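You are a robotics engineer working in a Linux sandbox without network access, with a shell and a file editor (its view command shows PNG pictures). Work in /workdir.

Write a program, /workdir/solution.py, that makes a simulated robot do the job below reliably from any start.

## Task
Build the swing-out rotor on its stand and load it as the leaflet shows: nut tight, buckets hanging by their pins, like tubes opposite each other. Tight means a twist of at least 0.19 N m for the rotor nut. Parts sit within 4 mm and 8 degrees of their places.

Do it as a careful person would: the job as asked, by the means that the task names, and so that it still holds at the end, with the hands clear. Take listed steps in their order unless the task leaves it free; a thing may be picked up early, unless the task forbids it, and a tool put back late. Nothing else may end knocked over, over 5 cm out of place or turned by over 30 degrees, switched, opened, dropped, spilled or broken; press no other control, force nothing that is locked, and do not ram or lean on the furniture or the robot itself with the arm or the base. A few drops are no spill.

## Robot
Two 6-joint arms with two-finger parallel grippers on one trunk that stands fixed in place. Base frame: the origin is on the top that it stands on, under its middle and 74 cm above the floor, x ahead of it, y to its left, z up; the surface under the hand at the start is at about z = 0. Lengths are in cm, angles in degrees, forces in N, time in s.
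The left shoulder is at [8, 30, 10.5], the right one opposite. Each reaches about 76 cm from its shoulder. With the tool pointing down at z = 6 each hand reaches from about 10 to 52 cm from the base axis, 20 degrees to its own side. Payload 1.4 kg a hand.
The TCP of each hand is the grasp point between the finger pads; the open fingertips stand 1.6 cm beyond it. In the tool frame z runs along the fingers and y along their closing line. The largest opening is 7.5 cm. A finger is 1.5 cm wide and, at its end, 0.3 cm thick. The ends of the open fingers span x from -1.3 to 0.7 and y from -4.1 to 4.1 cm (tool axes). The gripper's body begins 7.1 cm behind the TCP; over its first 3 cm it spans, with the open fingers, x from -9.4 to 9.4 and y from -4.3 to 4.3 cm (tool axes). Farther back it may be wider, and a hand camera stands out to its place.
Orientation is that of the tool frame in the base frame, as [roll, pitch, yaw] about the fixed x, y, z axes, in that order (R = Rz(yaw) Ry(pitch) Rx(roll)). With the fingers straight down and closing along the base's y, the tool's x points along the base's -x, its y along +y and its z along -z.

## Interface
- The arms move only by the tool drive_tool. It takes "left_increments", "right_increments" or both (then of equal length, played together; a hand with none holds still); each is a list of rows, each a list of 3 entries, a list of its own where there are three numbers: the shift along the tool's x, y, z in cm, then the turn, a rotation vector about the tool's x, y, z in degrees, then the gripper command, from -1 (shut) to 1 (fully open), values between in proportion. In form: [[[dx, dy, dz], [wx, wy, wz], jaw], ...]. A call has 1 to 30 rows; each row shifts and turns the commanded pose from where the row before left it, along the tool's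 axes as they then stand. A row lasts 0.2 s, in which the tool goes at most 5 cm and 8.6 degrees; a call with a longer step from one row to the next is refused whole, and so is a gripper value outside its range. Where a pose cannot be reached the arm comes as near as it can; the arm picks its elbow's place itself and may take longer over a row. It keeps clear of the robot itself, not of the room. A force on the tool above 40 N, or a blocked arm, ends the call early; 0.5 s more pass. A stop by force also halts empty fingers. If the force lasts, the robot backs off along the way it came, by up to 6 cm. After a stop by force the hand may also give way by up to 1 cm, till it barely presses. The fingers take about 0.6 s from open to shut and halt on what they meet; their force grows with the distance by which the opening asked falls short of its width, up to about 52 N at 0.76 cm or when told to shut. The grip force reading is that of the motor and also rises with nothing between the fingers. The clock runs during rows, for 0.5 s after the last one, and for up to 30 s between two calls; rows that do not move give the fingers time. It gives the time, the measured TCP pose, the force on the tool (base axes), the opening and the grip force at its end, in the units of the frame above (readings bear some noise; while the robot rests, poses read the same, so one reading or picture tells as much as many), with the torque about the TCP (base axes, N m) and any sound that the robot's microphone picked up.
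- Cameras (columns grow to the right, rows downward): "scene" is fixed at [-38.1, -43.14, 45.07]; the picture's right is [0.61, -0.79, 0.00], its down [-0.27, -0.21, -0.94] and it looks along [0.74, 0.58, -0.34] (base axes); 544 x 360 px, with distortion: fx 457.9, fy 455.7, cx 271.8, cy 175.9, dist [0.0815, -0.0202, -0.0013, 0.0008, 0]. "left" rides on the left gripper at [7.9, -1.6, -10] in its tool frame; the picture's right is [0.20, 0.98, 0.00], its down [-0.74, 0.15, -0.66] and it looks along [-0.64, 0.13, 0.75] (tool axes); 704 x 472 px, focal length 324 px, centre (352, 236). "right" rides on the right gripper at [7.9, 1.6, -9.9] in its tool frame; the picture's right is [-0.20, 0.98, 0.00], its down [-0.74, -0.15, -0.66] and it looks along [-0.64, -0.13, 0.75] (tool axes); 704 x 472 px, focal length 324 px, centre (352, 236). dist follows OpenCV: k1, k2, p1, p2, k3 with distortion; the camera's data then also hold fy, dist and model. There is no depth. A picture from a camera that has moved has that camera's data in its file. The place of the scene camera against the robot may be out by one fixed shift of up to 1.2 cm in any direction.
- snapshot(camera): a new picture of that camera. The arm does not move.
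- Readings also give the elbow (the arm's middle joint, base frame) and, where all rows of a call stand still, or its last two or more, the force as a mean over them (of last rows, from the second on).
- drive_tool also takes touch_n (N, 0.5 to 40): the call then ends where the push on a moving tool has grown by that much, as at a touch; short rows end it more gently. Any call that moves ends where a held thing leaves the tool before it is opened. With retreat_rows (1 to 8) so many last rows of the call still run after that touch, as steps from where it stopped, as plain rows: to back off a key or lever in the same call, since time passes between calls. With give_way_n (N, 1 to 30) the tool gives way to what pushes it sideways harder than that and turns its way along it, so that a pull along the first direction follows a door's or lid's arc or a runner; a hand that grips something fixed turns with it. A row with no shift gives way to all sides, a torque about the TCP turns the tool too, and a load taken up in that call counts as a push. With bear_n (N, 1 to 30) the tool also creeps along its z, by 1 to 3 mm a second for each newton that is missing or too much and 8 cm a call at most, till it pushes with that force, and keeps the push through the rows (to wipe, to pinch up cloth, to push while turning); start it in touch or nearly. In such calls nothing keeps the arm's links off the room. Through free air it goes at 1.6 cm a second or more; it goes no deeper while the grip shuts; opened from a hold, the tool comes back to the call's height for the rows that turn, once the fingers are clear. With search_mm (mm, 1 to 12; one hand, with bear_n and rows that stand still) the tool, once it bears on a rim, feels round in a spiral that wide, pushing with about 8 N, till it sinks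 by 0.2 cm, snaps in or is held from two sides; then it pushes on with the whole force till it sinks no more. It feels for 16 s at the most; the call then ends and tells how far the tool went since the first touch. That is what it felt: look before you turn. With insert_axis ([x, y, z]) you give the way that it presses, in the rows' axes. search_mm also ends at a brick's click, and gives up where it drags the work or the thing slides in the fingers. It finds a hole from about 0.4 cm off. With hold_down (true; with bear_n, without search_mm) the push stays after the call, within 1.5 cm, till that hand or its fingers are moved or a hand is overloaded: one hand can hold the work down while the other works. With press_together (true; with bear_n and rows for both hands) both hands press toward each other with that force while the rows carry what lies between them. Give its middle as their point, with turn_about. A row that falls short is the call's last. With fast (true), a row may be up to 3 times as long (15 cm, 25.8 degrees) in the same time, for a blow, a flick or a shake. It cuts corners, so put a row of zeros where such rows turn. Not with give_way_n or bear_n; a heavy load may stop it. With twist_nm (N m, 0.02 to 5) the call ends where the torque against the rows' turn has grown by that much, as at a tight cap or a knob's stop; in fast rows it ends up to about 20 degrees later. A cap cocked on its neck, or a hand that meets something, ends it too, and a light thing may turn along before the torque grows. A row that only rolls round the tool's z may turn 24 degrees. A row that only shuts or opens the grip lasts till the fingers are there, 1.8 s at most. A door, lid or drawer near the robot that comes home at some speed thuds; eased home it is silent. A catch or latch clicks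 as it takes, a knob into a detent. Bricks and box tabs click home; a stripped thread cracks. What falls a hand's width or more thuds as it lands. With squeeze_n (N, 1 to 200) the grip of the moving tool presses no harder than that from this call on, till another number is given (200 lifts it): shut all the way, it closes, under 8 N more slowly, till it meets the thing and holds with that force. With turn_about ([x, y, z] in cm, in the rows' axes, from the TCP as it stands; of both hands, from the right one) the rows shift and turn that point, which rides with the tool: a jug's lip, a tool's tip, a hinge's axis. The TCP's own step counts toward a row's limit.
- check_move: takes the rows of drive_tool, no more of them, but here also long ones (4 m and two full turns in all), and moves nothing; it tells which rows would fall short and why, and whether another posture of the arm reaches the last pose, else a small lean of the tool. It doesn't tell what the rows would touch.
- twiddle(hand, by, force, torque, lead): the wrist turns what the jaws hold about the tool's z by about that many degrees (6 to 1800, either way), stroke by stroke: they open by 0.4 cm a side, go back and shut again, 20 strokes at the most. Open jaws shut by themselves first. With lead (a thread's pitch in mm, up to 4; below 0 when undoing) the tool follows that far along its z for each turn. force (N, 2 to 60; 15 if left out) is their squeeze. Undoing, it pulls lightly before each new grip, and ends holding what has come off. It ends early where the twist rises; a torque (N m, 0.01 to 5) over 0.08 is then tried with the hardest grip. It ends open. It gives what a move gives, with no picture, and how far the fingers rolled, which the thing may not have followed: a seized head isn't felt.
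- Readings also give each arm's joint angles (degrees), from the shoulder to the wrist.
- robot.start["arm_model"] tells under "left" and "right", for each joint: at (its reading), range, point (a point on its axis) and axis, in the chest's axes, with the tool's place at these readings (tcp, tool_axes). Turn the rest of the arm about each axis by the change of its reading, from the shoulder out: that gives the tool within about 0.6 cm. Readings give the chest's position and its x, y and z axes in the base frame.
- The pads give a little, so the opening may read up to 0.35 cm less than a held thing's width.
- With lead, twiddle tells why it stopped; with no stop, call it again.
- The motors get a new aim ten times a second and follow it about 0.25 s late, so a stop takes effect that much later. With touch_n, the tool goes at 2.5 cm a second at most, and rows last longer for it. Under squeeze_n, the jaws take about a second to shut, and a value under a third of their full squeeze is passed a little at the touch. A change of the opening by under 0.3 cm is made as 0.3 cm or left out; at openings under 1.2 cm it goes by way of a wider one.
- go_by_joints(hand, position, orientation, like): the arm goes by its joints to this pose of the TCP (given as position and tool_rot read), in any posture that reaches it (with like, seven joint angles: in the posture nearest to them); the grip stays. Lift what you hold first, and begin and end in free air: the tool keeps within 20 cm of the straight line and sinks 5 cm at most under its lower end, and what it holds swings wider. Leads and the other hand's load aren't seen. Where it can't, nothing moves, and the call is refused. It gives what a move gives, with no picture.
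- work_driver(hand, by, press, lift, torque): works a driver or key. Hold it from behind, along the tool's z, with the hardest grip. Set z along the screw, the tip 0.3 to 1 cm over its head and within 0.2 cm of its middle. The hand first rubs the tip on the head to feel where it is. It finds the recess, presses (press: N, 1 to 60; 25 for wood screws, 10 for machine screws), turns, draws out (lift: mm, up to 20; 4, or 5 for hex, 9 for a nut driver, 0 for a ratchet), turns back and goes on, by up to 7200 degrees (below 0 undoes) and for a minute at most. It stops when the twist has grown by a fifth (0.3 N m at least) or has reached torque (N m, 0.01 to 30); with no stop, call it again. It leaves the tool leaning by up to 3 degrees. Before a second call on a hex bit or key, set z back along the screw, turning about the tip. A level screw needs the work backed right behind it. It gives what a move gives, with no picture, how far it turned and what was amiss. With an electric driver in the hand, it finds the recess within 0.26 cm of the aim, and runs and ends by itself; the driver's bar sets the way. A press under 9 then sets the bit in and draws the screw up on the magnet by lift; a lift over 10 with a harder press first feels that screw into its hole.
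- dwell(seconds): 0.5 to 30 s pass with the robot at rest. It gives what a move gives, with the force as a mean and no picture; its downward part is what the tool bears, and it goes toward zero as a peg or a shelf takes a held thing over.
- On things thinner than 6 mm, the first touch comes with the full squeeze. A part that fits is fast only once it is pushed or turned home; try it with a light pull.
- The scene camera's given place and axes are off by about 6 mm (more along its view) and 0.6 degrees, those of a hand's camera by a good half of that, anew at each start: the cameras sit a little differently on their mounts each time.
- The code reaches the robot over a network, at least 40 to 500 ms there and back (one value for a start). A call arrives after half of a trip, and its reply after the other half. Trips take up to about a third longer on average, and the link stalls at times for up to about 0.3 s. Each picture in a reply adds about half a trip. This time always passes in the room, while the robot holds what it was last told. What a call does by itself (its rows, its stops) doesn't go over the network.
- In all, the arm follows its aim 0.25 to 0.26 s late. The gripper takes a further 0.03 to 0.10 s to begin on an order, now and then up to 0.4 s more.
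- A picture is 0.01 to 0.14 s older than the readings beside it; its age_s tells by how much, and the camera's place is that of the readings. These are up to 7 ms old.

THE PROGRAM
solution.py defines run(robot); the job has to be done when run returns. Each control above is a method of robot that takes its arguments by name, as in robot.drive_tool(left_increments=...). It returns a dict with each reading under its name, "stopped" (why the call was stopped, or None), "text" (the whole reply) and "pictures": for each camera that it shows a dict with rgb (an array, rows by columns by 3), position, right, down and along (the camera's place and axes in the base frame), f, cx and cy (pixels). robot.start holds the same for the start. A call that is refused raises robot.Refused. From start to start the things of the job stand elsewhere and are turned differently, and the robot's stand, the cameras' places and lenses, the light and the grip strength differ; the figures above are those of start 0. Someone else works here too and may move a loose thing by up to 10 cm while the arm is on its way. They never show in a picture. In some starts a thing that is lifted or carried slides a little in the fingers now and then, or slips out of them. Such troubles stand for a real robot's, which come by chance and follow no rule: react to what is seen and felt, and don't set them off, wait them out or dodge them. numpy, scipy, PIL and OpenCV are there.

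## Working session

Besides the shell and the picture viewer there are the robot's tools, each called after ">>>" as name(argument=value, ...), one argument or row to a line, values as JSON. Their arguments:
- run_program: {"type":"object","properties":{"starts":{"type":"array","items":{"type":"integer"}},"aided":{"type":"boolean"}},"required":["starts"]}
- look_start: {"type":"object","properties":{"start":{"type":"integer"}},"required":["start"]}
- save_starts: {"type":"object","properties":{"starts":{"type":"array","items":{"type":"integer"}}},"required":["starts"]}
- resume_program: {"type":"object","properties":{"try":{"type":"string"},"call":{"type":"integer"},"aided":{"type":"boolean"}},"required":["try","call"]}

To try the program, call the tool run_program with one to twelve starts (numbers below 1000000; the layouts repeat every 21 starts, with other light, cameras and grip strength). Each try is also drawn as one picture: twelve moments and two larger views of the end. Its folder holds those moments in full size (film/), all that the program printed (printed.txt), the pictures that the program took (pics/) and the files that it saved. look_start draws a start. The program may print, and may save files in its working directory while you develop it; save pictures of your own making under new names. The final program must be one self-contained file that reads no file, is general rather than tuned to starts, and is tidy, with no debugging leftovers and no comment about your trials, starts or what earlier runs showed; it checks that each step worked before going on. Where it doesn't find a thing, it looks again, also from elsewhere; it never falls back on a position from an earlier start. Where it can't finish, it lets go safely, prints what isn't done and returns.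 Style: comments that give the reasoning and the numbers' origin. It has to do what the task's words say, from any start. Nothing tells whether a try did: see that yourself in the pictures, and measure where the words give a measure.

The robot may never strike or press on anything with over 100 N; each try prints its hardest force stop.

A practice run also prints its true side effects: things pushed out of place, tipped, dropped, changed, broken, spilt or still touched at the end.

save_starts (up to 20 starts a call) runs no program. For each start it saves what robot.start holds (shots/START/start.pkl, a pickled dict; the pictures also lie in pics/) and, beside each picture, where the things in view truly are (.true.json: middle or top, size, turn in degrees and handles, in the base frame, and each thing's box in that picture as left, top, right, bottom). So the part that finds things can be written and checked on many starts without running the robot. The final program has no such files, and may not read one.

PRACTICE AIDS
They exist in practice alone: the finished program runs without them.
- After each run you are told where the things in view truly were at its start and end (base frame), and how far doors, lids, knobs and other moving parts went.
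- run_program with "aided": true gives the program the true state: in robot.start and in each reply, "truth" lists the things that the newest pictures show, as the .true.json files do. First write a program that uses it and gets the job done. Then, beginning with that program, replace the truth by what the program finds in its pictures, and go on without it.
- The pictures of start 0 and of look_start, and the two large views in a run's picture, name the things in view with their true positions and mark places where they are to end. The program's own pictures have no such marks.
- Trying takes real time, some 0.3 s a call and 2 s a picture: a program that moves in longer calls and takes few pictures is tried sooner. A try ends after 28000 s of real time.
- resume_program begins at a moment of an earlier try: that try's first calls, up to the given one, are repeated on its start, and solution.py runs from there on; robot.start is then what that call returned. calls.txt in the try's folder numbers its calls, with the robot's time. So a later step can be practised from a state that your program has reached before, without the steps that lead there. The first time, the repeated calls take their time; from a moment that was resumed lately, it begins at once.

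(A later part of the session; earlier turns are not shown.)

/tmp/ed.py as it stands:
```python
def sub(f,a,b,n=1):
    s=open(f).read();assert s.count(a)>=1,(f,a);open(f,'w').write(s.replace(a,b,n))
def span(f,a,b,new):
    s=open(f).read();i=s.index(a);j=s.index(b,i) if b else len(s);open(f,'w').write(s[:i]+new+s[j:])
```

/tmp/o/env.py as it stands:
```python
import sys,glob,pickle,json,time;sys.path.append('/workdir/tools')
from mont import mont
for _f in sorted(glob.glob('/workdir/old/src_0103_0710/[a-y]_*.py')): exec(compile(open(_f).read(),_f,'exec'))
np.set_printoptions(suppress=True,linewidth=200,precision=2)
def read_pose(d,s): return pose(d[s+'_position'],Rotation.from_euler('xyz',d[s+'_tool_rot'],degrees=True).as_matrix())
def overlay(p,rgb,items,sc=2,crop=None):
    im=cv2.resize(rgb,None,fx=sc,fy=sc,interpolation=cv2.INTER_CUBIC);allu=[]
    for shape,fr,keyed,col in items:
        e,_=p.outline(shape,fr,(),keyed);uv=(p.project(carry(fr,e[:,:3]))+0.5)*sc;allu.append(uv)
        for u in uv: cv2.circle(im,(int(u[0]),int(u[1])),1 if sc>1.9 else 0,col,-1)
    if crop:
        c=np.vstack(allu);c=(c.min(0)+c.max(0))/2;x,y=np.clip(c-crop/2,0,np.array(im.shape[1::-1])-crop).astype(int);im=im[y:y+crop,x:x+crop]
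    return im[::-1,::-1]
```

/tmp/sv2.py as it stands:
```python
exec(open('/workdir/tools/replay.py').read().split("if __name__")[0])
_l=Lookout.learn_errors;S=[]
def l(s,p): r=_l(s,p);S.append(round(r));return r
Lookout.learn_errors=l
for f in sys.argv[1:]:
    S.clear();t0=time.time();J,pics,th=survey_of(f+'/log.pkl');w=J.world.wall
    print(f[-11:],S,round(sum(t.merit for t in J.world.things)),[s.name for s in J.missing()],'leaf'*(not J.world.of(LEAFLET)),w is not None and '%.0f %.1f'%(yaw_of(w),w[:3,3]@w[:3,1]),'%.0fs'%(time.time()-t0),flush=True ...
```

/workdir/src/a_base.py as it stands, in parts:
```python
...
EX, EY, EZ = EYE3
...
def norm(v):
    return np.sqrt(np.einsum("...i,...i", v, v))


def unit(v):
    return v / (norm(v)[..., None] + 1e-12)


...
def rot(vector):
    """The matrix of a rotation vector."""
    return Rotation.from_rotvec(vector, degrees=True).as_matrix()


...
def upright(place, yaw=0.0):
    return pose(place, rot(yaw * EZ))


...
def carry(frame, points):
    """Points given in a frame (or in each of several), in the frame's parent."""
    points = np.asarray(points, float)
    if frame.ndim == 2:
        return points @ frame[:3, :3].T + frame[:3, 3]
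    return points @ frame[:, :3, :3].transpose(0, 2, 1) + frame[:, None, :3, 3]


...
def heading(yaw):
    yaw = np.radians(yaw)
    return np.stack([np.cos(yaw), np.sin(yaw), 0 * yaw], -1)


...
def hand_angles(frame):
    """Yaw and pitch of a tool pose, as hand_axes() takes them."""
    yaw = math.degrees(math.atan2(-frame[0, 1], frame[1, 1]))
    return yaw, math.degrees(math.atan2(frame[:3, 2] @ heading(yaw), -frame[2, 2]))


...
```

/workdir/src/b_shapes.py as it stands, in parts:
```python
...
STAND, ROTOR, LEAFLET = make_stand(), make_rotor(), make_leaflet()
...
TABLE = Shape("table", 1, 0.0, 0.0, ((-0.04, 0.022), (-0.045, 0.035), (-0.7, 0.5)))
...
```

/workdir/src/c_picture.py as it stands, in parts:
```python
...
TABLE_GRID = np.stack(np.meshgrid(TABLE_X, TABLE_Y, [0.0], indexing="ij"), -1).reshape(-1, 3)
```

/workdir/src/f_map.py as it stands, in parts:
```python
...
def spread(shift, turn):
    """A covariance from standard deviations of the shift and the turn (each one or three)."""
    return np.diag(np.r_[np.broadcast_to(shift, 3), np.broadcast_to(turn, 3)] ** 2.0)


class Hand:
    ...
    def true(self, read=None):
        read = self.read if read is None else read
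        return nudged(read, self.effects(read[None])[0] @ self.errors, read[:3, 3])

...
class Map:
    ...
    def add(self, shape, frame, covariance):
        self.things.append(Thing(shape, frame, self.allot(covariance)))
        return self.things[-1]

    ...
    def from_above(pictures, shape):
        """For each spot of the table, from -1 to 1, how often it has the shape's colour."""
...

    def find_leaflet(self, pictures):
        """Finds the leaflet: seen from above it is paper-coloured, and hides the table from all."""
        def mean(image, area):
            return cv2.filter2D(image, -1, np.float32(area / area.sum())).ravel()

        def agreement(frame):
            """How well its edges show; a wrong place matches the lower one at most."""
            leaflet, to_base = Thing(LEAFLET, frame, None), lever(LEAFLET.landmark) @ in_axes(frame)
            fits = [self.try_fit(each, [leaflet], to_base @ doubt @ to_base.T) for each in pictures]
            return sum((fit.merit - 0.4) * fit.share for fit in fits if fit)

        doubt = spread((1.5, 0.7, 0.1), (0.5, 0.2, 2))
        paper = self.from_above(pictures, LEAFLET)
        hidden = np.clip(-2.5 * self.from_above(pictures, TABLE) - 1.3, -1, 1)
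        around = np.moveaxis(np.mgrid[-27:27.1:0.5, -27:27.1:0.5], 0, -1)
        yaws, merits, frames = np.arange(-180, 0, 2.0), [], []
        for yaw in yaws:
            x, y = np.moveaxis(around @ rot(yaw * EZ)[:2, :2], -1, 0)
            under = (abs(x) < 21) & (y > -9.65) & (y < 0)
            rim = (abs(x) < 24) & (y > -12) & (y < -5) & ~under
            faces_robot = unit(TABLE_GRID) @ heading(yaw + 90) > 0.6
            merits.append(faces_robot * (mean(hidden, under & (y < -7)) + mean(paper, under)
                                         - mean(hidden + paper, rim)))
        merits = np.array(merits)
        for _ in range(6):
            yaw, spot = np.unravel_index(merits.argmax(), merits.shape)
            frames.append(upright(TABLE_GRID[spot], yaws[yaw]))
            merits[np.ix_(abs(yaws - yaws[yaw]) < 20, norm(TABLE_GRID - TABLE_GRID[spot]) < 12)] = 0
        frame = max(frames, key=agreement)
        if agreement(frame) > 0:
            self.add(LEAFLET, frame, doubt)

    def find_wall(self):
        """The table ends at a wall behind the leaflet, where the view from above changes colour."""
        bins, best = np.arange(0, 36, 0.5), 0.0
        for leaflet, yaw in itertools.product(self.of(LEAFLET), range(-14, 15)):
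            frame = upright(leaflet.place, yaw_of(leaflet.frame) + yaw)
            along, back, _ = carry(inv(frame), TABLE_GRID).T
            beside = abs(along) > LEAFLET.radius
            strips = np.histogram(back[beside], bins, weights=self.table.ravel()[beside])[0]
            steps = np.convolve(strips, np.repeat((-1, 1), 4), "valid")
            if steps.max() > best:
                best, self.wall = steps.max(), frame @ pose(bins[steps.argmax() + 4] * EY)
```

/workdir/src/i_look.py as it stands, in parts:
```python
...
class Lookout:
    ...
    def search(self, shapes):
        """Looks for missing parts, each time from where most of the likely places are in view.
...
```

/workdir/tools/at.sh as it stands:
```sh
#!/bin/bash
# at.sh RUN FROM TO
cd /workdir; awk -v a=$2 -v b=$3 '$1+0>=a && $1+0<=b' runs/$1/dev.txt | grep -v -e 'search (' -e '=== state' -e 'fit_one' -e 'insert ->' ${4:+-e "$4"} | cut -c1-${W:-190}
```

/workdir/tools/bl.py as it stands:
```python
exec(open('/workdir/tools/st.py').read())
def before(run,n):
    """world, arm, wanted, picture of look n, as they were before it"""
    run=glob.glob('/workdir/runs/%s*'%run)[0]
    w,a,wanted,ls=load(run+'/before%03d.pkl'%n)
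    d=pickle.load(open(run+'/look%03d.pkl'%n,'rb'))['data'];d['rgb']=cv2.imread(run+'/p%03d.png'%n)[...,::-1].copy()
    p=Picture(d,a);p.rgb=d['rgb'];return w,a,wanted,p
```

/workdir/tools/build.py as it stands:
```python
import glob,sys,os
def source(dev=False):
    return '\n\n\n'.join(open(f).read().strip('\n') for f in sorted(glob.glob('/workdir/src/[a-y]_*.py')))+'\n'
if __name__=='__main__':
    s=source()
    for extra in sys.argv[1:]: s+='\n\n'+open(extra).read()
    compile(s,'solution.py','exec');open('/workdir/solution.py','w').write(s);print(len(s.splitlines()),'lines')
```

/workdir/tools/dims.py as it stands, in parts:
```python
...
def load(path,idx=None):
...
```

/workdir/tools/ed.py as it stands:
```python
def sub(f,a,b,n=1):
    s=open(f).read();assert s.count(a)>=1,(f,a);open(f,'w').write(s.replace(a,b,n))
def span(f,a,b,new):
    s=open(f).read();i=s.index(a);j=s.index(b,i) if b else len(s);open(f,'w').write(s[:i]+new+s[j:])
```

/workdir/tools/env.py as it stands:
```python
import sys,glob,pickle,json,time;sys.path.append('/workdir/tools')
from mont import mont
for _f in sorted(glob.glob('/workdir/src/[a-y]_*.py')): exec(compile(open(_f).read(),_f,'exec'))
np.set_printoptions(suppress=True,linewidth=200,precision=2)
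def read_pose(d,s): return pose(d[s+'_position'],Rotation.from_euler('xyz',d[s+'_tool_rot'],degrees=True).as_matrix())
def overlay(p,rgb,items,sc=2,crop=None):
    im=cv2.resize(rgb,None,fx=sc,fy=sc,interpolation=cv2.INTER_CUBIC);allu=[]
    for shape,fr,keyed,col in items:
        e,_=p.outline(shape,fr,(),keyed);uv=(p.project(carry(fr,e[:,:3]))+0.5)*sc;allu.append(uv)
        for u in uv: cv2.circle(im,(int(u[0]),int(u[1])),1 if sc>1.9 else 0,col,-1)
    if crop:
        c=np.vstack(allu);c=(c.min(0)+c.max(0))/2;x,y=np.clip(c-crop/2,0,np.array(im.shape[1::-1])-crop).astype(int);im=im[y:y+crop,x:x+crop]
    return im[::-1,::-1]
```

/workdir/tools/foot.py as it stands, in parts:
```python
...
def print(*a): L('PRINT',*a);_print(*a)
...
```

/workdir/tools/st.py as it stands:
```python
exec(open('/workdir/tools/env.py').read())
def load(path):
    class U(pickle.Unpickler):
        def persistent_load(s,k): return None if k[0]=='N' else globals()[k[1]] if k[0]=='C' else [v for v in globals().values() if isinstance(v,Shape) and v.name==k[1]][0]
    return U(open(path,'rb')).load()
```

```bash
cd /workdir && sed -i "1i import os;os.chdir('/workdir/src')" tools/ed.py && python3 - <<'E'
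exec(open('/workdir/tools/ed.py').read())
span('f_map.py','    def find_leaflet(self, pictures):','    def find_wall(self):','''    def find_leaflet(self, pictures):
        """Finds the leaflet: seen from above it is paper-coloured, and hides the table from all."""
        def mean(image, area):
            return cv2.filter2D(image, -1, np.float32(area / area.sum())).ravel()

        paper = self.from_above(pictures, LEAFLET)
        hidden = np.clip(-2.5 * self.from_above(pictures, TABLE) - 1.3, -1, 1)
        around = np.moveaxis(np.mgrid[-27:27.1:0.5, -27:27.1:0.5], 0, -1)
        yaws, merits = np.arange(-150, -29, 2.0), []
        for yaw in yaws:
            x, y = np.moveaxis(around @ rot(yaw * EZ)[:2, :2], -1, 0)
            under = (abs(x) < 21) & (y > -9.65) & (y < 0)
            rim = (abs(x) < 24) & (y > -12) & (y < -5) & ~under
            # It stands beyond the work and faces the robot, unlike the edges of shadows and table.
            legible = (abs(norm(TABLE_GRID) - 70) < 18) & (unit(TABLE_GRID) @ heading(yaw + 90) > 0.68)
            merits.append(legible * (mean(hidden, under & (y < -7)) + mean(paper, under)
                                     - mean(hidden + paper, rim)))
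        yaw, spot = np.unravel_index(np.argmax(merits), np.shape(merits))
        if np.max(merits) > 1:  # of 4 at best
            self.add(LEAFLET, upright(TABLE_GRID[spot], yaws[yaw]),
                     spread((1.5, 0.7, 0.1), (0.5, 0.2, 2)))

''')
E
python3 tools/build.py tools/foot.py; (python3 /tmp/sv2.py runs/031_start59 runs/031_start55 > /tmp/o0 & python3 /tmp/sv2.py runs/031_start56 runs/030_start53 > /tmp/o1; wait); cat /tmp/o0 /tmp/o1; grep -n "does not go" runs/031_start5[5-8]/dev.txt runs/031_start60/dev.txt | cut -c1-80
```

```text
2498 lines
031_start59 [29, 29, 30, 29] 98 []  -90 81.1 30s
031_start55 [46, 44, 46, 46] 101 ['washer']  -90 80.2 34s
031_start56 [44, 45, 41, 45] 119 []  -90 80.2 34s
030_start53 [34, 38, 35, 38] 103 []  -135 64.8 31s
runs/031_start55/dev.txt:535: 833  insert L seat(sleeve [31.  10.5  4.1]) !! the
runs/031_start55/dev.txt:536: 833  PRINT the yellow tube does not go into its pl
runs/031_start56/dev.txt:645: 949  insert L seat(sleeve [22.4 32.   4.2]) !! the
runs/031_start56/dev.txt:646: 949  PRINT the yellow tube does not go into its pl
runs/031_start56/dev.txt:684: 995  insert L seat(sleeve [22.5 32.1  4.1]) !! the
runs/031_start56/dev.txt:685: 995  PRINT the yellow tube does not go into its pl
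runs/031_start56/dev.txt:725:1037  insert L seat(sleeve [22.7 32.1  4.1]) !! the
runs/031_start56/dev.txt:726:1037  PRINT the yellow tube does not go into its pl
runs/031_start56/dev.txt:802:1120  insert L seat(sleeve [22.3 32.1  4.1]) !! the
runs/031_start56/dev.txt:803:1120  PRINT the yellow tube does not go into its pl
runs/031_start57/dev.txt:516: 767  insert R seat(table [ 43.8 -15.6   0.6]) !! t
runs/031_start57/dev.txt:517: 767  PRINT the red tube does not go into its place
runs/031_start57/dev.txt:614: 881  insert L seat(sleeve [36.1 19.5  4.2]) !! the
runs/031_start57/dev.txt:615: 881  PRINT the yellow tube does not go into its pl
runs/031_start57/dev.txt:665: 935  insert L seat(sleeve [36.1 19.5  4.2]) !! the
runs/031_start57/dev.txt:666: 935  PRINT the yellow tube does not go into its pl
runs/031_start57/dev.txt:720: 989  insert L seat(sleeve [36.1 19.5  4.2]) !! the
runs/031_start57/dev.txt:721: 989  PRINT the yellow tube does not go into its pl
runs/031_start57/dev.txt:790:1067  insert L seat(sleeve [36.1 19.5  4.2]) !! the
runs/031_start57/dev.txt:791:1067  PRINT the yellow tube does not go into its pl
runs/031_start57/dev.txt:838:1110  insert L seat(sleeve [36.1 19.4  4.2]) !! the
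runs/031_start57/dev.txt:839:1110  PRINT the yellow tube does not go into its pl
runs/031_start57/dev.txt:877:1143  insert L seat(sleeve [36.1 19.4  4.2]) !! the
runs/031_start57/dev.txt:878:1143  PRINT the yellow tube does not go into its pl
runs/031_start58/dev.txt:423: 683  insert R seat(bucket [31.1 16.3  3.6]) !! the
runs/031_start58/dev.txt:424: 683  PRINT the sleeve does not go into its place
runs/031_start58/dev.txt:669: 984  insert L seat(sleeve [31.1 16.2  4.1]) !! the
runs/031_start58/dev.txt:670: 984  PRINT the yellow tube does not go into its pl
runs/031_start60/dev.txt:448: 687  insert L seat(sleeve [31.5 15.6  4.2]) !! the
runs/031_start60/dev.txt:449: 687  PRINT the red tube does not go into its place
```

```bash
cd /workdir && W=170 tools/at.sh 031_start57 836 937 arrive
```

```text
 837   look#205 l T yel q0.73 s0.69 x4 | *yel q0.85 s0.70 x0
 839  pick L yellow tube[43.7 -7.6  8.8] (0,9) -> True gap 2.11 posture [-45.  53.  21.   8.  42.]
 841     look#206 l T??TT yel q0.91 s0.53 x19
 841    sight ->  rel [-6.47  2.25  6.3 ] tilt 0.8 twist -0.0 F [0.1, -2.5, 2.9]
 843     look#207 l T??TT yel q0.69 s0.56 x4 | *yel q0.80 s0.57 x1
 843    sight ->  rel [-0.48  0.16  8.63] tilt 0.6 twist 0.0 F [-2.4, -0.3, -1.7]
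 843   bring -> seat(sleeve [36.1 19.5  4.2]) posture [-19.  31.  25.  -1.  43.] 2.1s
 846    look#208 l T??TT yel q0.81 s0.57 x0
 846   sight ->  rel [-0.    0.02  8.33] tilt 0.3 twist 0.0 F [0.9, 0.5, 1.3]
 847   lower -> True rel [ 0.04 -0.07  7.36] tilt 0.2 twist 0.0 F [1.1, -0.2, 2.0]
 849   lower -> True rel [-0.01 -0.    6.09] tilt 0.2 twist 0.0 F [1.7, 0.4, 1.5]
 850   look#209 l T??TT yel q0.70 s0.52 x13 | *yel q0.80 s0.53 x0
 855   lower -> True rel [-0.13  0.11  0.1 ] tilt 0.6 twist 0.0 F [2.0, 0.1, 0.4]
 856   look#210 l TTTTT sle q0.86 s0.44 x7 | yel q0.79 s0.38 x11 | *yel q0.86 s0.38 x5
 858    look#211 l T??TT yel q0.64 s0.50 x39 | *yel q0.82 s0.58 x4
 858   sight ->  rel [0.05 0.03 8.78] tilt 0.4 twist 0.0 F [-0.9, 1.9, -3.3]
 861    look#212 l T??TT *rot q0.74 s0.23 x9 | yel q0.68 s0.54 x41 | *yel q0.85 s0.53 x1
 861   sight ->  rel [-0.13 -0.15  8.53] tilt 0.3 twist -0.0 F [1.1, -0.6, 1.9]
 863    look#213 l T??TT yel q0.72 s0.55 x2 | *yel q0.80 s0.56 x0
 863   sight ->  rel [-0.    0.12  8.36] tilt 0.1 twist -0.0 F [1.2, -0.4, 1.7]
 864   lower -> True rel [0.06 0.07 7.28] tilt 0.1 twist 0.0 F [1.2, -1.1, 1.2]
 865   lower -> True rel [-0.01  0.11  5.97] tilt 0.3 twist 0.0 F [1.5, -1.1, 1.3]
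 866   look#214 l T??TT yel q0.70 s0.52 x9 | *yel q0.81 s0.52 x0
 871   lower -> True rel [-0.14  0.21  0.1 ] tilt 0.7 twist 0.0 F [1.5, -0.6, 2.2]
 872   look#215 l TTTTT sle q0.86 s0.43 x3 | yel q0.82 s0.37 x12 | *yel q0.88 s0.38 x4
 874    look#216 l T??TT yel q0.70 s0.49 x43 | *yel q0.88 s0.55 x4
 874   sight ->  rel [0.08 0.02 8.69] tilt 0.7 twist 0.0 F [-2.3, 0.9, -2.0]
 876    look#217 l T??TT yel q0.66 s0.53 x35 | *yel q0.78 s0.57 x0
 876   sight ->  rel [0.07 0.08 8.5 ] tilt 0.3 twist -0.0 F [1.4, 0.1, 2.1]
 877   lower -> True rel [0.11 0.12 7.28] tilt 0.3 twist 0.0 F [1.5, -0.8, 2.7]
 878   lower -> True rel [0.08 0.11 5.9 ] tilt 0.4 twist -0.0 F [0.9, 0.1, 2.7]
 879   look#218 l T??TT yel q0.70 s0.53 x13 | *yel q0.76 s0.49 x4
 881    look#219 l T??TT yel q0.72 s0.49 x18 | *yel q0.77 s0.50 x1
 881   sight ->  rel [-0.26  0.14  8.84] tilt 7.5 twist 0.0 F [-0.9, 0.4, -3.0]
 881  insert L seat(sleeve [36.1 19.5  4.2]) !! the yellow tube does not go into its place
 881  PRINT the yellow tube does not go into its place
 883  recover ->  
 885     look#220 l T??TT yel q0.78 s0.50 x4
 885    sight ->  rel [-5.75  1.83  6.29] tilt 0.1 twist 0.0 F [1.7, 0.8, 2.0]
 887     look#221 l T???T yel q0.79 s0.52 x6
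 887    sight ->  rel [ 0.12 -0.02  9.39] tilt 0.2 twist -0.0 F [1.9, -0.8, 2.9]
 887   bring -> seat(sleeve [36.1 19.5  4.2]) posture [-19.  31.  25.   2.  51.]
 889    look#222 l T???T yel q0.75 s0.50 x1
 889   sight ->  rel [-0.09  0.07  8.29] tilt 0.2 twist -0.0 F [1.2, 0.2, 1.9]
 890    before wiggle h 7.68 aim-read -0.36 [0.6, 0.1, 3.0]
 892    before wiggle h 7.55 aim-read -0.50 [0.3, 0.0, 1.1]
 894   lower -> True rel [ 0.27 -0.25  7.44] tilt 2.0 twist -0.0 F [-0.8, -0.3, -0.7]
 895    before wiggle h 7.12 aim-read -0.90 [0.9, -2.1, 2.3]
 898    before wiggle h 6.42 aim-read -1.34 [1.2, -0.8, 2.2]
 900   lower -> True rel [ 0.17 -0.05  5.21] tilt 1.2 twist -0.0 F [-0.8, 0.8, -1.9]
 901   look#223 l T??TT yel q0.73 s0.49 x8 | *yel q0.84 s0.47 x4
 903    look#224 l T???T yel q0.73 s0.57 x35 | *yel q0.87 s0.64 x3
 903   sight ->  rel [ 0.4  -0.16  9.04] tilt 13.1 twist 0.0 F [-2.0, 0.1, -3.1]
 906    look#225 l T??TT yel q0.75 s0.62 x9
 906   sight ->  rel [-0.03  0.26  8.32] tilt 0.5 twist 0.0 F [1.8, 0.1, 2.0]
 908    look#226 l T??TT yel q0.81 s0.61 x5
 908   sight ->  rel [ 0.01 -0.14  8.42] tilt 0.2 twist -0.0 F [0.9, -1.0, 1.4]
 909   lower -> True rel [ 0.01 -0.2   7.33] tilt 0.3 twist 0.0 F [1.4, -0.9, 2.1]
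 911   lower -> True rel [ 0.04 -0.21  6.05] tilt 0.2 twist -0.0 F [2.3, -0.1, 1.3]
 912   look#227 l T??TT yel q0.76 s0.53 x21 | *yel q0.82 s0.52 x2
 917   lower -> True rel [-0.76  0.04  0.17] tilt 2.5 twist 0.0 F [1.2, -0.5, 1.5]
 918   look#228 l TTTTT sle q0.87 s0.40 x12 | yel q0.82 s0.37 x6 | *yel q0.89 s0.38 x5
 920    look#229 l T??TT yel q0.59 s0.49 x44 | *yel q0.72 s0.46 x2
 920   sight ->  rel [-0.55 -0.17  9.15] tilt 11.8 twist -0.0 F [0.5, -1.1, -1.2]
 923    look#230 l T???T yel q0.54 s0.52 x8 | *yel q0.94 s0.60 x12
 923   sight ->  rel [ 0.7  -0.2   9.03] tilt 12.6 twist 0.0 F [0.6, -1.4, 2.0]
 926    look#231 l T??TT yel q0.58 s0.63 x25 | *yel q0.76 s0.63 x3
 926   sight ->  rel [0.06 0.21 8.61] tilt 1.0 twist -0.0 F [1.9, 0.6, 2.0]
 928    look#232 l T??TT yel q0.57 s0.61 x4 | *yel q0.78 s0.63 x0 | *was q0.84 s0.36 x5
 928   sight ->  rel [ 0.03 -0.22  8.44] tilt 0.7 twist 0.0 F [1.4, -0.6, 2.4]
 930    look#233 l T??TT yel q0.76 s0.61 x6
 930   sight ->  rel [0.   0.21 8.39] tilt 0.6 twist -0.0 F [0.6, -0.1, 2.1]
 931   lower -> True rel [0.05 0.25 7.26] tilt 0.6 twist -0.0 F [1.4, -0.7, 2.0]
 932   lower -> True rel [0.09 0.26 6.01] tilt 0.6 twist -0.0 F [2.3, -0.6, 2.0]
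 933   look#234 l T??TT yel q0.70 s0.52 x35 | *yel q0.86 s0.53 x5
 935    look#235 l T??TT yel q0.71 s0.57 x4 | *yel q0.82 s0.45 x2
 935   sight ->  rel [-0.37  0.32  8.48] tilt 2.9 twist -0.0 F [-0.1, 0.0, -2.1]
 935  insert L seat(sleeve [36.1 19.5  4.2]) !! the yellow tube does not go into its place
 935  PRINT the yellow tube does not go into its place
 937  recover ->  
```

```bash
cd /workdir && python3 tools/show.py 031_start57 208 209 210 211 -s 1.1 -w 2 -e 2
```

```text
(no output)
```

View /workdir/pics/show.png

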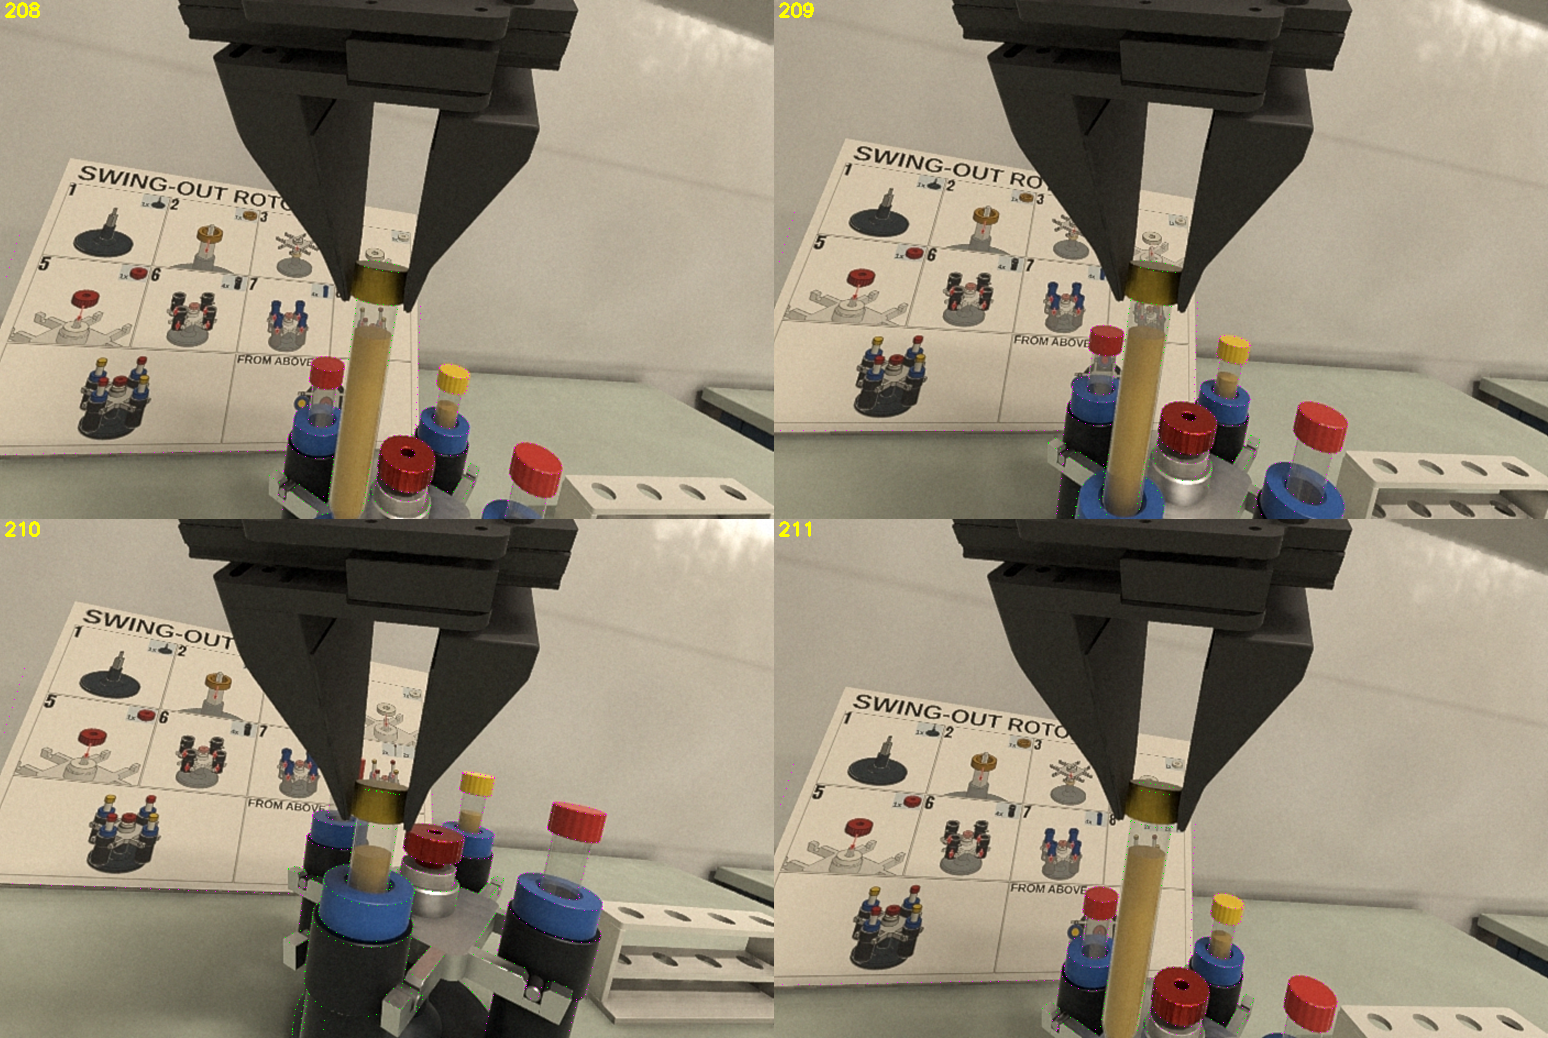

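```bash
cd /workdir && cat > /tmp/as.py <<'E'
exec(open('/workdir/tools/bl.py').read())
import re
for run in sorted(glob.glob('runs/031_*')):
    lines=open(run+'/dev.txt').read().split('\n')
    for i,l in enumerate(lines):
        m=re.search(r'look#(\d+)',l)
        if m and ' lower ' in lines[i-1] and re.search(r'\| \*?(yel|red)|T (yel|red)',l):
            n=int(m[1]);d=pickle.load(open(run+'/look%03d.pkl'%n,'rb'))
            w=[t for t in d['things'] if t[3]]
            tube=[t for t in w if 'tube' in t[0]];sl=[t for t in w if t[0]=='sleeve']
            if not tube or not sl: continue
            T,S=tube[0][1],sl[0][1];mouth=carry(S,8.6*EZ)
            view=unit((mouth-d['camera'][:3,3])*(1,1,0));side=np.cross(EZ,view)
            k=(mouth[2]-T[2,3])/T[2,2];off=carry(T,k*EZ)-mouth;cap=carry(T,11.3*EZ)-mouth
            w0,a,wanted,ls=load(run+'/before%03d.pkl'%n)
            print(run[-2:],n,tube[0][0][:3],'pitch %2.0f'%hand_angles(a.true())[1],'h %.2f (was %s)'%(cap[2]-3.3,re.search(r'([-\d.]+) *\] tilt',lines[i-1])[1]),'aside %.2f %.2f'%(off@view,off@side),'cap %.2f %.2f'%(cap@view,cap@side),'tilt %.1f %.1f'%(np.degrees(T[:3,2]@view),np.degrees(T[:3,2]@side)),'FAIL'*('look#' in lines[i+1] and 'sight' in lines[i+2]))
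E
python3 /tmp/as.py
```

```text
55 166 yel pitch 29 h 6.06 (was 6.06) aside 0.03 -0.00 cap 0.04 0.03 tilt 0.0 0.2 
55 167 yel pitch 29 h 0.11 (was 0.15) aside -0.06 -0.01 cap -0.05 0.01 tilt 0.1 0.3 
55 176 red pitch 36 h 5.92 (was 5.89) aside -0.51 -0.19 cap -0.35 -0.14 tilt 0.9 0.3 
55 177 red pitch 37 h 0.16 (was 0.18) aside -0.65 -0.01 cap -0.55 0.08 tilt 1.6 1.5 
55 187 red pitch 51 h 7.96 (was 7.9) aside 0.16 -0.32 cap -0.12 -0.23 tilt -1.4 0.5 
55 189 red pitch 49 h 6.03 (was 6.01) aside -0.27 0.08 cap -0.19 0.03 tilt 0.5 -0.3 
55 190 red pitch 49 h 0.14 (was 0.11) aside -0.60 0.01 cap -0.60 0.00 tilt 0.1 -0.1 
55 198 yel pitch 36 h 6.02 (was 6.03) aside 0.00 -0.02 cap -0.00 0.04 tilt -0.0 0.4 
55 199 yel pitch 35 h 0.26 (was 0.11) aside -0.80 0.04 cap -0.62 0.02 tilt 2.8 -0.3 FAIL
55 202 yel pitch 37 h 6.03 (was 5.98) aside -0.89 0.02 cap -0.66 -0.15 tilt 1.4 -1.0 FAIL
55 206 yel pitch 35 h 6.05 (was 6.06) aside 0.10 -0.02 cap 0.11 0.00 tilt 0.1 0.2 
55 207 yel pitch 35 h 0.26 (was 0.15) aside -0.77 0.01 cap -0.57 -0.03 tilt 3.2 -0.7 FAIL
55 212 yel pitch 35 h 5.92 (was 5.96) aside 0.05 -0.06 cap 0.07 -0.05 tilt 0.1 0.1 
55 213 yel pitch 35 h 0.20 (was 0.08) aside -0.65 -0.02 cap -0.47 -0.06 tilt 3.0 -0.6 
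56 194 yel pitch 22 h 6.11 (was 6.12) aside -0.29 0.11 cap -0.32 0.10 tilt -0.2 -0.0 
56 195 yel pitch 25 h -0.16 (was 0.35) aside -0.11 -0.08 cap 0.45 -0.18 tilt 10.1 -1.9 
56 208 red pitch 31 h 6.08 (was 6.) aside -0.45 -0.19 cap -0.08 -0.01 tilt 2.2 1.1 
56 209 red pitch 31 h 0.14 (was 0.15) aside -0.43 -0.03 cap -0.31 0.01 tilt 1.9 0.5 
56 219 red pitch 37 h 5.90 (was 5.88) aside -0.26 0.13 cap -0.19 0.12 tilt 0.4 -0.1 
56 220 red pitch 37 h 0.16 (was 0.18) aside -0.59 0.04 cap -0.45 0.06 tilt 2.4 0.3 
56 228 yel pitch 29 h 5.97 (was 5.99) aside 0.02 0.06 cap 0.05 0.03 tilt 0.2 -0.2 
56 229 yel pitch 29 h 0.38 (was 0.22) aside -0.87 0.04 cap -0.62 0.07 tilt 3.8 0.4 FAIL
56 232 yel pitch 30 h 6.02 (was 6.03) aside -0.14 0.04 cap -0.12 0.02 tilt 0.1 -0.2 
56 233 yel pitch 30 h 0.30 (was 0.13) aside -0.87 0.03 cap -0.64 0.03 tilt 3.8 -0.0 FAIL
56 236 yel pitch 31 h 5.95 (was 5.95) aside -0.08 -0.01 cap -0.10 0.06 tilt -0.1 0.4 
56 237 yel pitch 31 h 0.29 (was 0.15) aside -0.91 0.05 cap -0.64 0.06 tilt 4.3 0.2 FAIL
56 242 yel pitch 32 h 5.94 (was 6.04) aside 0.23 -0.08 cap 0.16 0.06 tilt -0.4 0.9 
56 243 yel pitch 32 h 0.40 (was 0.19) aside -0.90 0.03 cap -0.65 0.02 tilt 3.9 -0.2 FAIL
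56 246 yel pitch 32 h 5.93 (was 6.02) aside 0.21 -0.05 cap 0.15 0.06 tilt -0.4 0.7 
56 247 yel pitch 32 h 0.38 (was 0.24) aside -0.89 0.07 cap -0.61 0.03 tilt 4.3 -0.5 FAIL
56 250 yel pitch 34 h 5.99 (was 6.05) aside 0.14 -0.07 cap 0.12 0.06 tilt -0.1 0.8 
56 251 yel pitch 34 h 0.25 (was 0.1) aside -0.86 0.08 cap -0.60 0.05 tilt 4.1 -0.6 FAIL
56 256 yel pitch 35 h 6.06 (was 5.94) aside -1.15 0.00 cap -0.54 0.18 tilt 3.8 1.1 FAIL
56 260 yel pitch 36 h 6.01 (was 5.92) aside -0.89 -0.10 cap -0.52 0.09 tilt 2.3 1.2 FAIL
56 264 yel pitch 37 h 5.82 (was 5.87) aside -0.21 -0.12 cap -0.14 -0.02 tilt 0.4 0.6 
56 265 yel pitch 37 h -0.29 (was 0.18) aside -1.08 0.10 cap -0.34 0.08 tilt 13.7 -0.4 FAIL
56 282 yel pitch 32 h 5.96 (was 5.98) aside -0.03 -0.00 cap 0.01 -0.03 tilt 0.3 -0.2 
56 283 yel pitch 32 h 0.29 (was 0.11) aside -0.85 0.03 cap -0.58 0.04 tilt 4.3 0.1 FAIL
56 287 yel pitch 33 h 6.16 (was 5.99) aside -1.04 -0.06 cap -0.46 0.09 tilt 3.5 0.9 FAIL
56 292 yel pitch 33 h 6.00 (was 6.03) aside 0.05 -0.14 cap -0.03 0.09 tilt -0.5 1.5 
56 293 yel pitch 33 h 0.25 (was 0.07) aside -0.82 0.02 cap -0.60 0.08 tilt 3.6 0.9 FAIL
56 298 yel pitch 32 h 6.08 (was 6.11) aside 0.03 -0.06 cap 0.13 -0.10 tilt 0.6 -0.3 
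56 299 yel pitch 32 h 0.30 (was 0.13) aside -0.88 -0.02 cap -0.59 -0.09 tilt 4.6 -1.1 FAIL
56 303 yel pitch 34 h 5.87 (was 5.98) aside 0.24 0.09 cap 0.01 0.01 tilt -1.4 -0.5 
56 304 yel pitch 34 h 0.10 (was 0.1) aside -0.34 0.10 cap -0.19 0.06 tilt 2.5 -0.7 
57 155 yel pitch 35 h 0.12 (was -0.01) aside -0.20 0.06 cap -0.21 0.04 tilt -0.2 -0.4 
57 165 red pitch 53 h 5.91 (was 5.82) aside -0.13 -0.10 cap -0.11 -0.07 tilt 0.1 0.1 
57 166 red pitch 53 h 0.10 (was 0.21) aside -0.40 -0.01 cap -0.42 0.02 tilt -0.3 0.6 
57 174 red pitch 45 h 8.70 (was 8.44) aside 0.32 -0.08 cap -0.17 -0.17 tilt -2.4 -0.4 
57 176 red pitch 44 h 8.71 (was 8.48) aside 1.10 -0.02 cap -0.04 -0.20 tilt -5.4 -0.9 
57 196 red pitch 63 h 5.92 (was 5.91) aside -0.10 0.15 cap 0.01 0.06 tilt 0.7 -0.5 
57 197 red pitch 64 h 0.22 (was 0.24) aside -0.27 0.02 cap -0.27 0.00 tilt 0.0 -0.3 
57 209 yel pitch 42 h 6.09 (was 6.09) aside -0.01 0.03 cap 0.01 0.07 tilt 0.1 0.2 
57 210 yel pitch 42 h -0.20 (was 0.1) aside -0.83 0.09 cap -0.31 0.10 tilt 9.5 0.2 FAIL
57 214 yel pitch 42 h 5.96 (was 5.97) aside 0.01 0.10 cap 0.02 0.09 tilt 0.1 -0.1 
57 215 yel pitch 42 h -0.19 (was 0.1) aside -0.79 0.06 cap -0.29 0.06 tilt 9.1 -0.0 FAIL
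57 218 yel pitch 43 h 5.63 (was 5.9) aside -1.18 0.05 cap 0.14 0.05 tilt 8.4 -0.0 FAIL
57 223 yel pitch 52 h 5.18 (was 5.21) aside 1.31 -0.19 cap -0.31 -0.06 tilt -10.7 0.9 FAIL
57 227 yel pitch 39 h 6.12 (was 6.05) aside -0.66 -0.15 cap -0.26 -0.11 tilt 2.4 0.2 
57 228 yel pitch 39 h -0.25 (was 0.17) aside -0.98 -0.03 cap -0.30 -0.05 tilt 12.5 -0.2 FAIL
57 234 yel pitch 38 h 6.13 (was 6.01) aside -1.02 0.25 cap -0.48 0.20 tilt 3.3 -0.3 FAIL
57 241 yel pitch 40 h 5.90 (was 5.89) aside -0.07 -0.18 cap -0.03 0.04 tilt 0.2 1.4 
57 242 yel pitch 40 h -0.29 (was 0.11) aside -0.96 0.08 cap -0.36 0.13 tilt 11.2 1.0 FAIL
57 247 yel pitch 39 h 5.51 (was 5.95) aside -1.63 0.01 cap 0.20 -0.02 tilt 11.6 -0.2 FAIL
57 252 yel pitch 39 h 6.13 (was 6.16) aside 0.05 -0.10 cap 0.02 -0.08 tilt -0.2 0.1 
57 253 yel pitch 39 h -0.19 (was 0.23) aside -0.93 0.00 cap -0.29 -0.02 tilt 11.5 -0.4 FAIL
57 270 yel pitch 42 h 5.69 (was 6.03) aside -1.36 0.10 cap 0.19 0.16 tilt 9.7 0.4 FAIL
57 274 yel pitch 41 h 6.01 (was 5.97) aside -0.41 -0.13 cap -0.18 -0.11 tilt 1.4 0.2 
57 275 yel pitch 41 h -0.17 (was 0.12) aside -0.99 -0.06 cap -0.41 -0.08 tilt 10.4 -0.5 FAIL
57 278 yel pitch 43 h 6.06 (was 6.05) aside -0.34 -0.06 cap -0.23 -0.06 tilt 0.7 -0.0 
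57 279 yel pitch 43 h -0.18 (was 0.12) aside -0.84 0.02 cap -0.34 0.02 tilt 8.9 -0.0 FAIL
57 284 yel pitch 43 h 5.79 (was 5.99) aside -1.53 0.02 cap -0.22 0.09 tilt 8.2 0.4 FAIL
57 289 yel pitch 52 h 5.20 (was 5.33) aside 1.77 -0.13 cap -0.21 -0.07 tilt -13.0 0.4 FAIL
57 294 yel pitch 37 h 6.15 (was 6.02) aside -0.83 -0.05 cap -0.51 0.05 tilt 2.0 0.6 FAIL
57 299 yel pitch 36 h 6.17 (was 6.06) aside -0.99 0.09 cap -0.49 0.05 tilt 3.0 -0.2 FAIL
57 303 yel pitch 36 h 6.18 (was 6.03) aside -0.98 0.08 cap -0.46 0.14 tilt 3.1 0.3 FAIL
57 307 yel pitch 36 h 6.17 (was 6.01) aside -1.05 -0.12 cap -0.48 0.01 tilt 3.5 0.7 FAIL
57 320 yel pitch 24 h 6.15 (was 5.98) aside -0.90 0.07 cap -0.32 0.03 tilt 3.5 -0.3 FAIL
57 323 yel pitch 24 h 6.24 (was 6.09) aside -1.04 0.08 cap -0.39 0.02 tilt 3.8 -0.4 FAIL
57 326 yel pitch 22 h 5.98 (was 5.91) aside -0.69 0.06 cap -0.36 0.02 tilt 2.1 -0.3 
57 327 yel pitch 24 h 0.10 (was 0.26) aside -0.46 0.06 cap 0.01 -0.12 tilt 7.8 -3.0 
58 183 yel pitch 30 h 5.84 (was 5.87) aside -0.07 0.08 cap -0.17 0.07 tilt -0.7 -0.1 
58 184 yel pitch 30 h 0.25 (was 0.18) aside -0.64 0.05 cap -0.49 0.09 tilt 2.5 0.6 
58 195 red pitch 51 h 6.03 (was 6.05) aside 0.30 -0.06 cap 0.21 -0.19 tilt -0.6 -0.8 
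58 196 red pitch 54 h 3.31 (was 3.3) aside 0.79 0.01 cap 0.33 -0.19 tilt -4.0 -1.8 FAIL
58 202 red pitch 39 h 6.27 (was 6.21) aside -0.86 0.23 cap -0.32 0.14 tilt 3.2 -0.5 FAIL
58 208 red pitch 41 h 5.82 (was 5.8) aside -0.29 0.01 cap -0.22 -0.00 tilt 0.4 -0.1 
58 209 red pitch 41 h 0.08 (was 0.15) aside -0.67 -0.01 cap -0.51 -0.01 tilt 2.8 0.0 
58 220 red pitch 49 h 6.00 (was 6.06) aside -0.10 -0.15 cap -0.08 -0.08 tilt 0.1 0.4 
58 221 red pitch 49 h 0.12 (was 0.17) aside -0.49 0.02 cap -0.52 0.03 tilt -0.5 0.2 
58 235 yel pitch 35 h 6.20 (was 6.07) aside -0.90 0.07 cap -0.41 0.01 tilt 2.9 -0.4 FAIL
58 238 yel pitch 36 h 6.16 (was 6.03) aside -0.77 0.03 cap -0.36 -0.01 tilt 2.4 -0.2 FAIL
58 241 yel pitch 36 h 6.17 (was 6.04) aside -0.90 -0.01 cap -0.48 0.04 tilt 2.5 0.3 FAIL
58 246 yel pitch 36 h 5.95 (was 5.99) aside -0.01 -0.12 cap -0.01 -0.10 tilt -0.0 0.1 
58 247 yel pitch 36 h 0.28 (was 0.24) aside -0.61 -0.03 cap -0.45 -0.08 tilt 2.5 -0.8 
60 152 yel pitch 29 h 6.03 (was 6.06) aside -0.01 0.17 cap -0.02 0.16 tilt -0.1 -0.1 
60 153 yel pitch 30 h 0.21 (was 0.12) aside -0.63 0.14 cap -0.49 0.15 tilt 2.3 0.2 
60 162 red pitch 42 h 6.01 (was 5.96) aside -0.25 0.07 cap -0.16 0.08 tilt 0.5 0.1 
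60 163 red pitch 42 h -0.13 (was 0.12) aside -0.72 0.03 cap -0.24 0.00 tilt 8.5 -0.4 FAIL
60 167 red pitch 51 h 6.00 (was 6.01) aside 1.40 -0.26 cap -0.02 0.05 tilt -8.6 1.9 FAIL
60 171 red pitch 42 h 5.76 (was 6.) aside -1.43 0.02 cap -0.17 -0.09 tilt 7.9 -0.6 FAIL
60 176 red pitch 51 h 6.12 (was 6.13) aside 0.44 -0.24 cap 0.30 -0.21 tilt -0.9 0.2 
60 177 red pitch 52 h 0.01 (was 0.2) aside 0.78 -0.52 cap 0.75 -0.36 tilt -0.5 2.9 FAIL
60 181 red pitch 32 h 6.15 (was 6.12) aside -0.38 -0.03 cap -0.30 -0.07 tilt 0.5 -0.3 
60 182 red pitch 32 h 0.10 (was 0.17) aside -0.28 -0.08 cap -0.24 -0.10 tilt 0.7 -0.5 
60 192 red pitch 49 h 6.07 (was 6.08) aside -0.22 -0.01 cap -0.09 0.01 tilt 0.8 0.2 
60 193 red pitch 48 h -0.01 (was 0.15) aside -0.83 0.01 cap -0.47 0.00 tilt 6.3 -0.1 FAIL
60 196 red pitch 48 h 5.59 (was 5.87) aside -1.52 0.09 cap 0.08 0.02 tilt 10.1 -0.5 FAIL
60 199 red pitch 48 h 6.18 (was 6.15) aside -0.16 0.06 cap 0.01 0.05 tilt 1.0 -0.1 
60 200 red pitch 48 h 0.10 (was 0.16) aside -0.37 0.01 cap -0.33 0.03 tilt 0.6 0.3 
60 210 yel pitch 35 h 6.16 (was 6.12) aside -0.39 -0.00 cap -0.10 0.01 tilt 1.7 0.1 
60 211 yel pitch 35 h 0.09 (was 0.12) aside -0.34 0.09 cap -0.19 0.08 tilt 2.4 -0.1 
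```

```bash
cd /workdir && python3 tools/show.py 031_start57 209 210 -s 3.2 -c 900 -w 2 -e 2; python3 -c "
import cv2;a=cv2.imread('pics/show.png');import numpy as np;cv2.imwrite('pics/show.png',np.hstack([a[:,200:700],a[:,1100:1700]]))"
```

```text
(no output)
```

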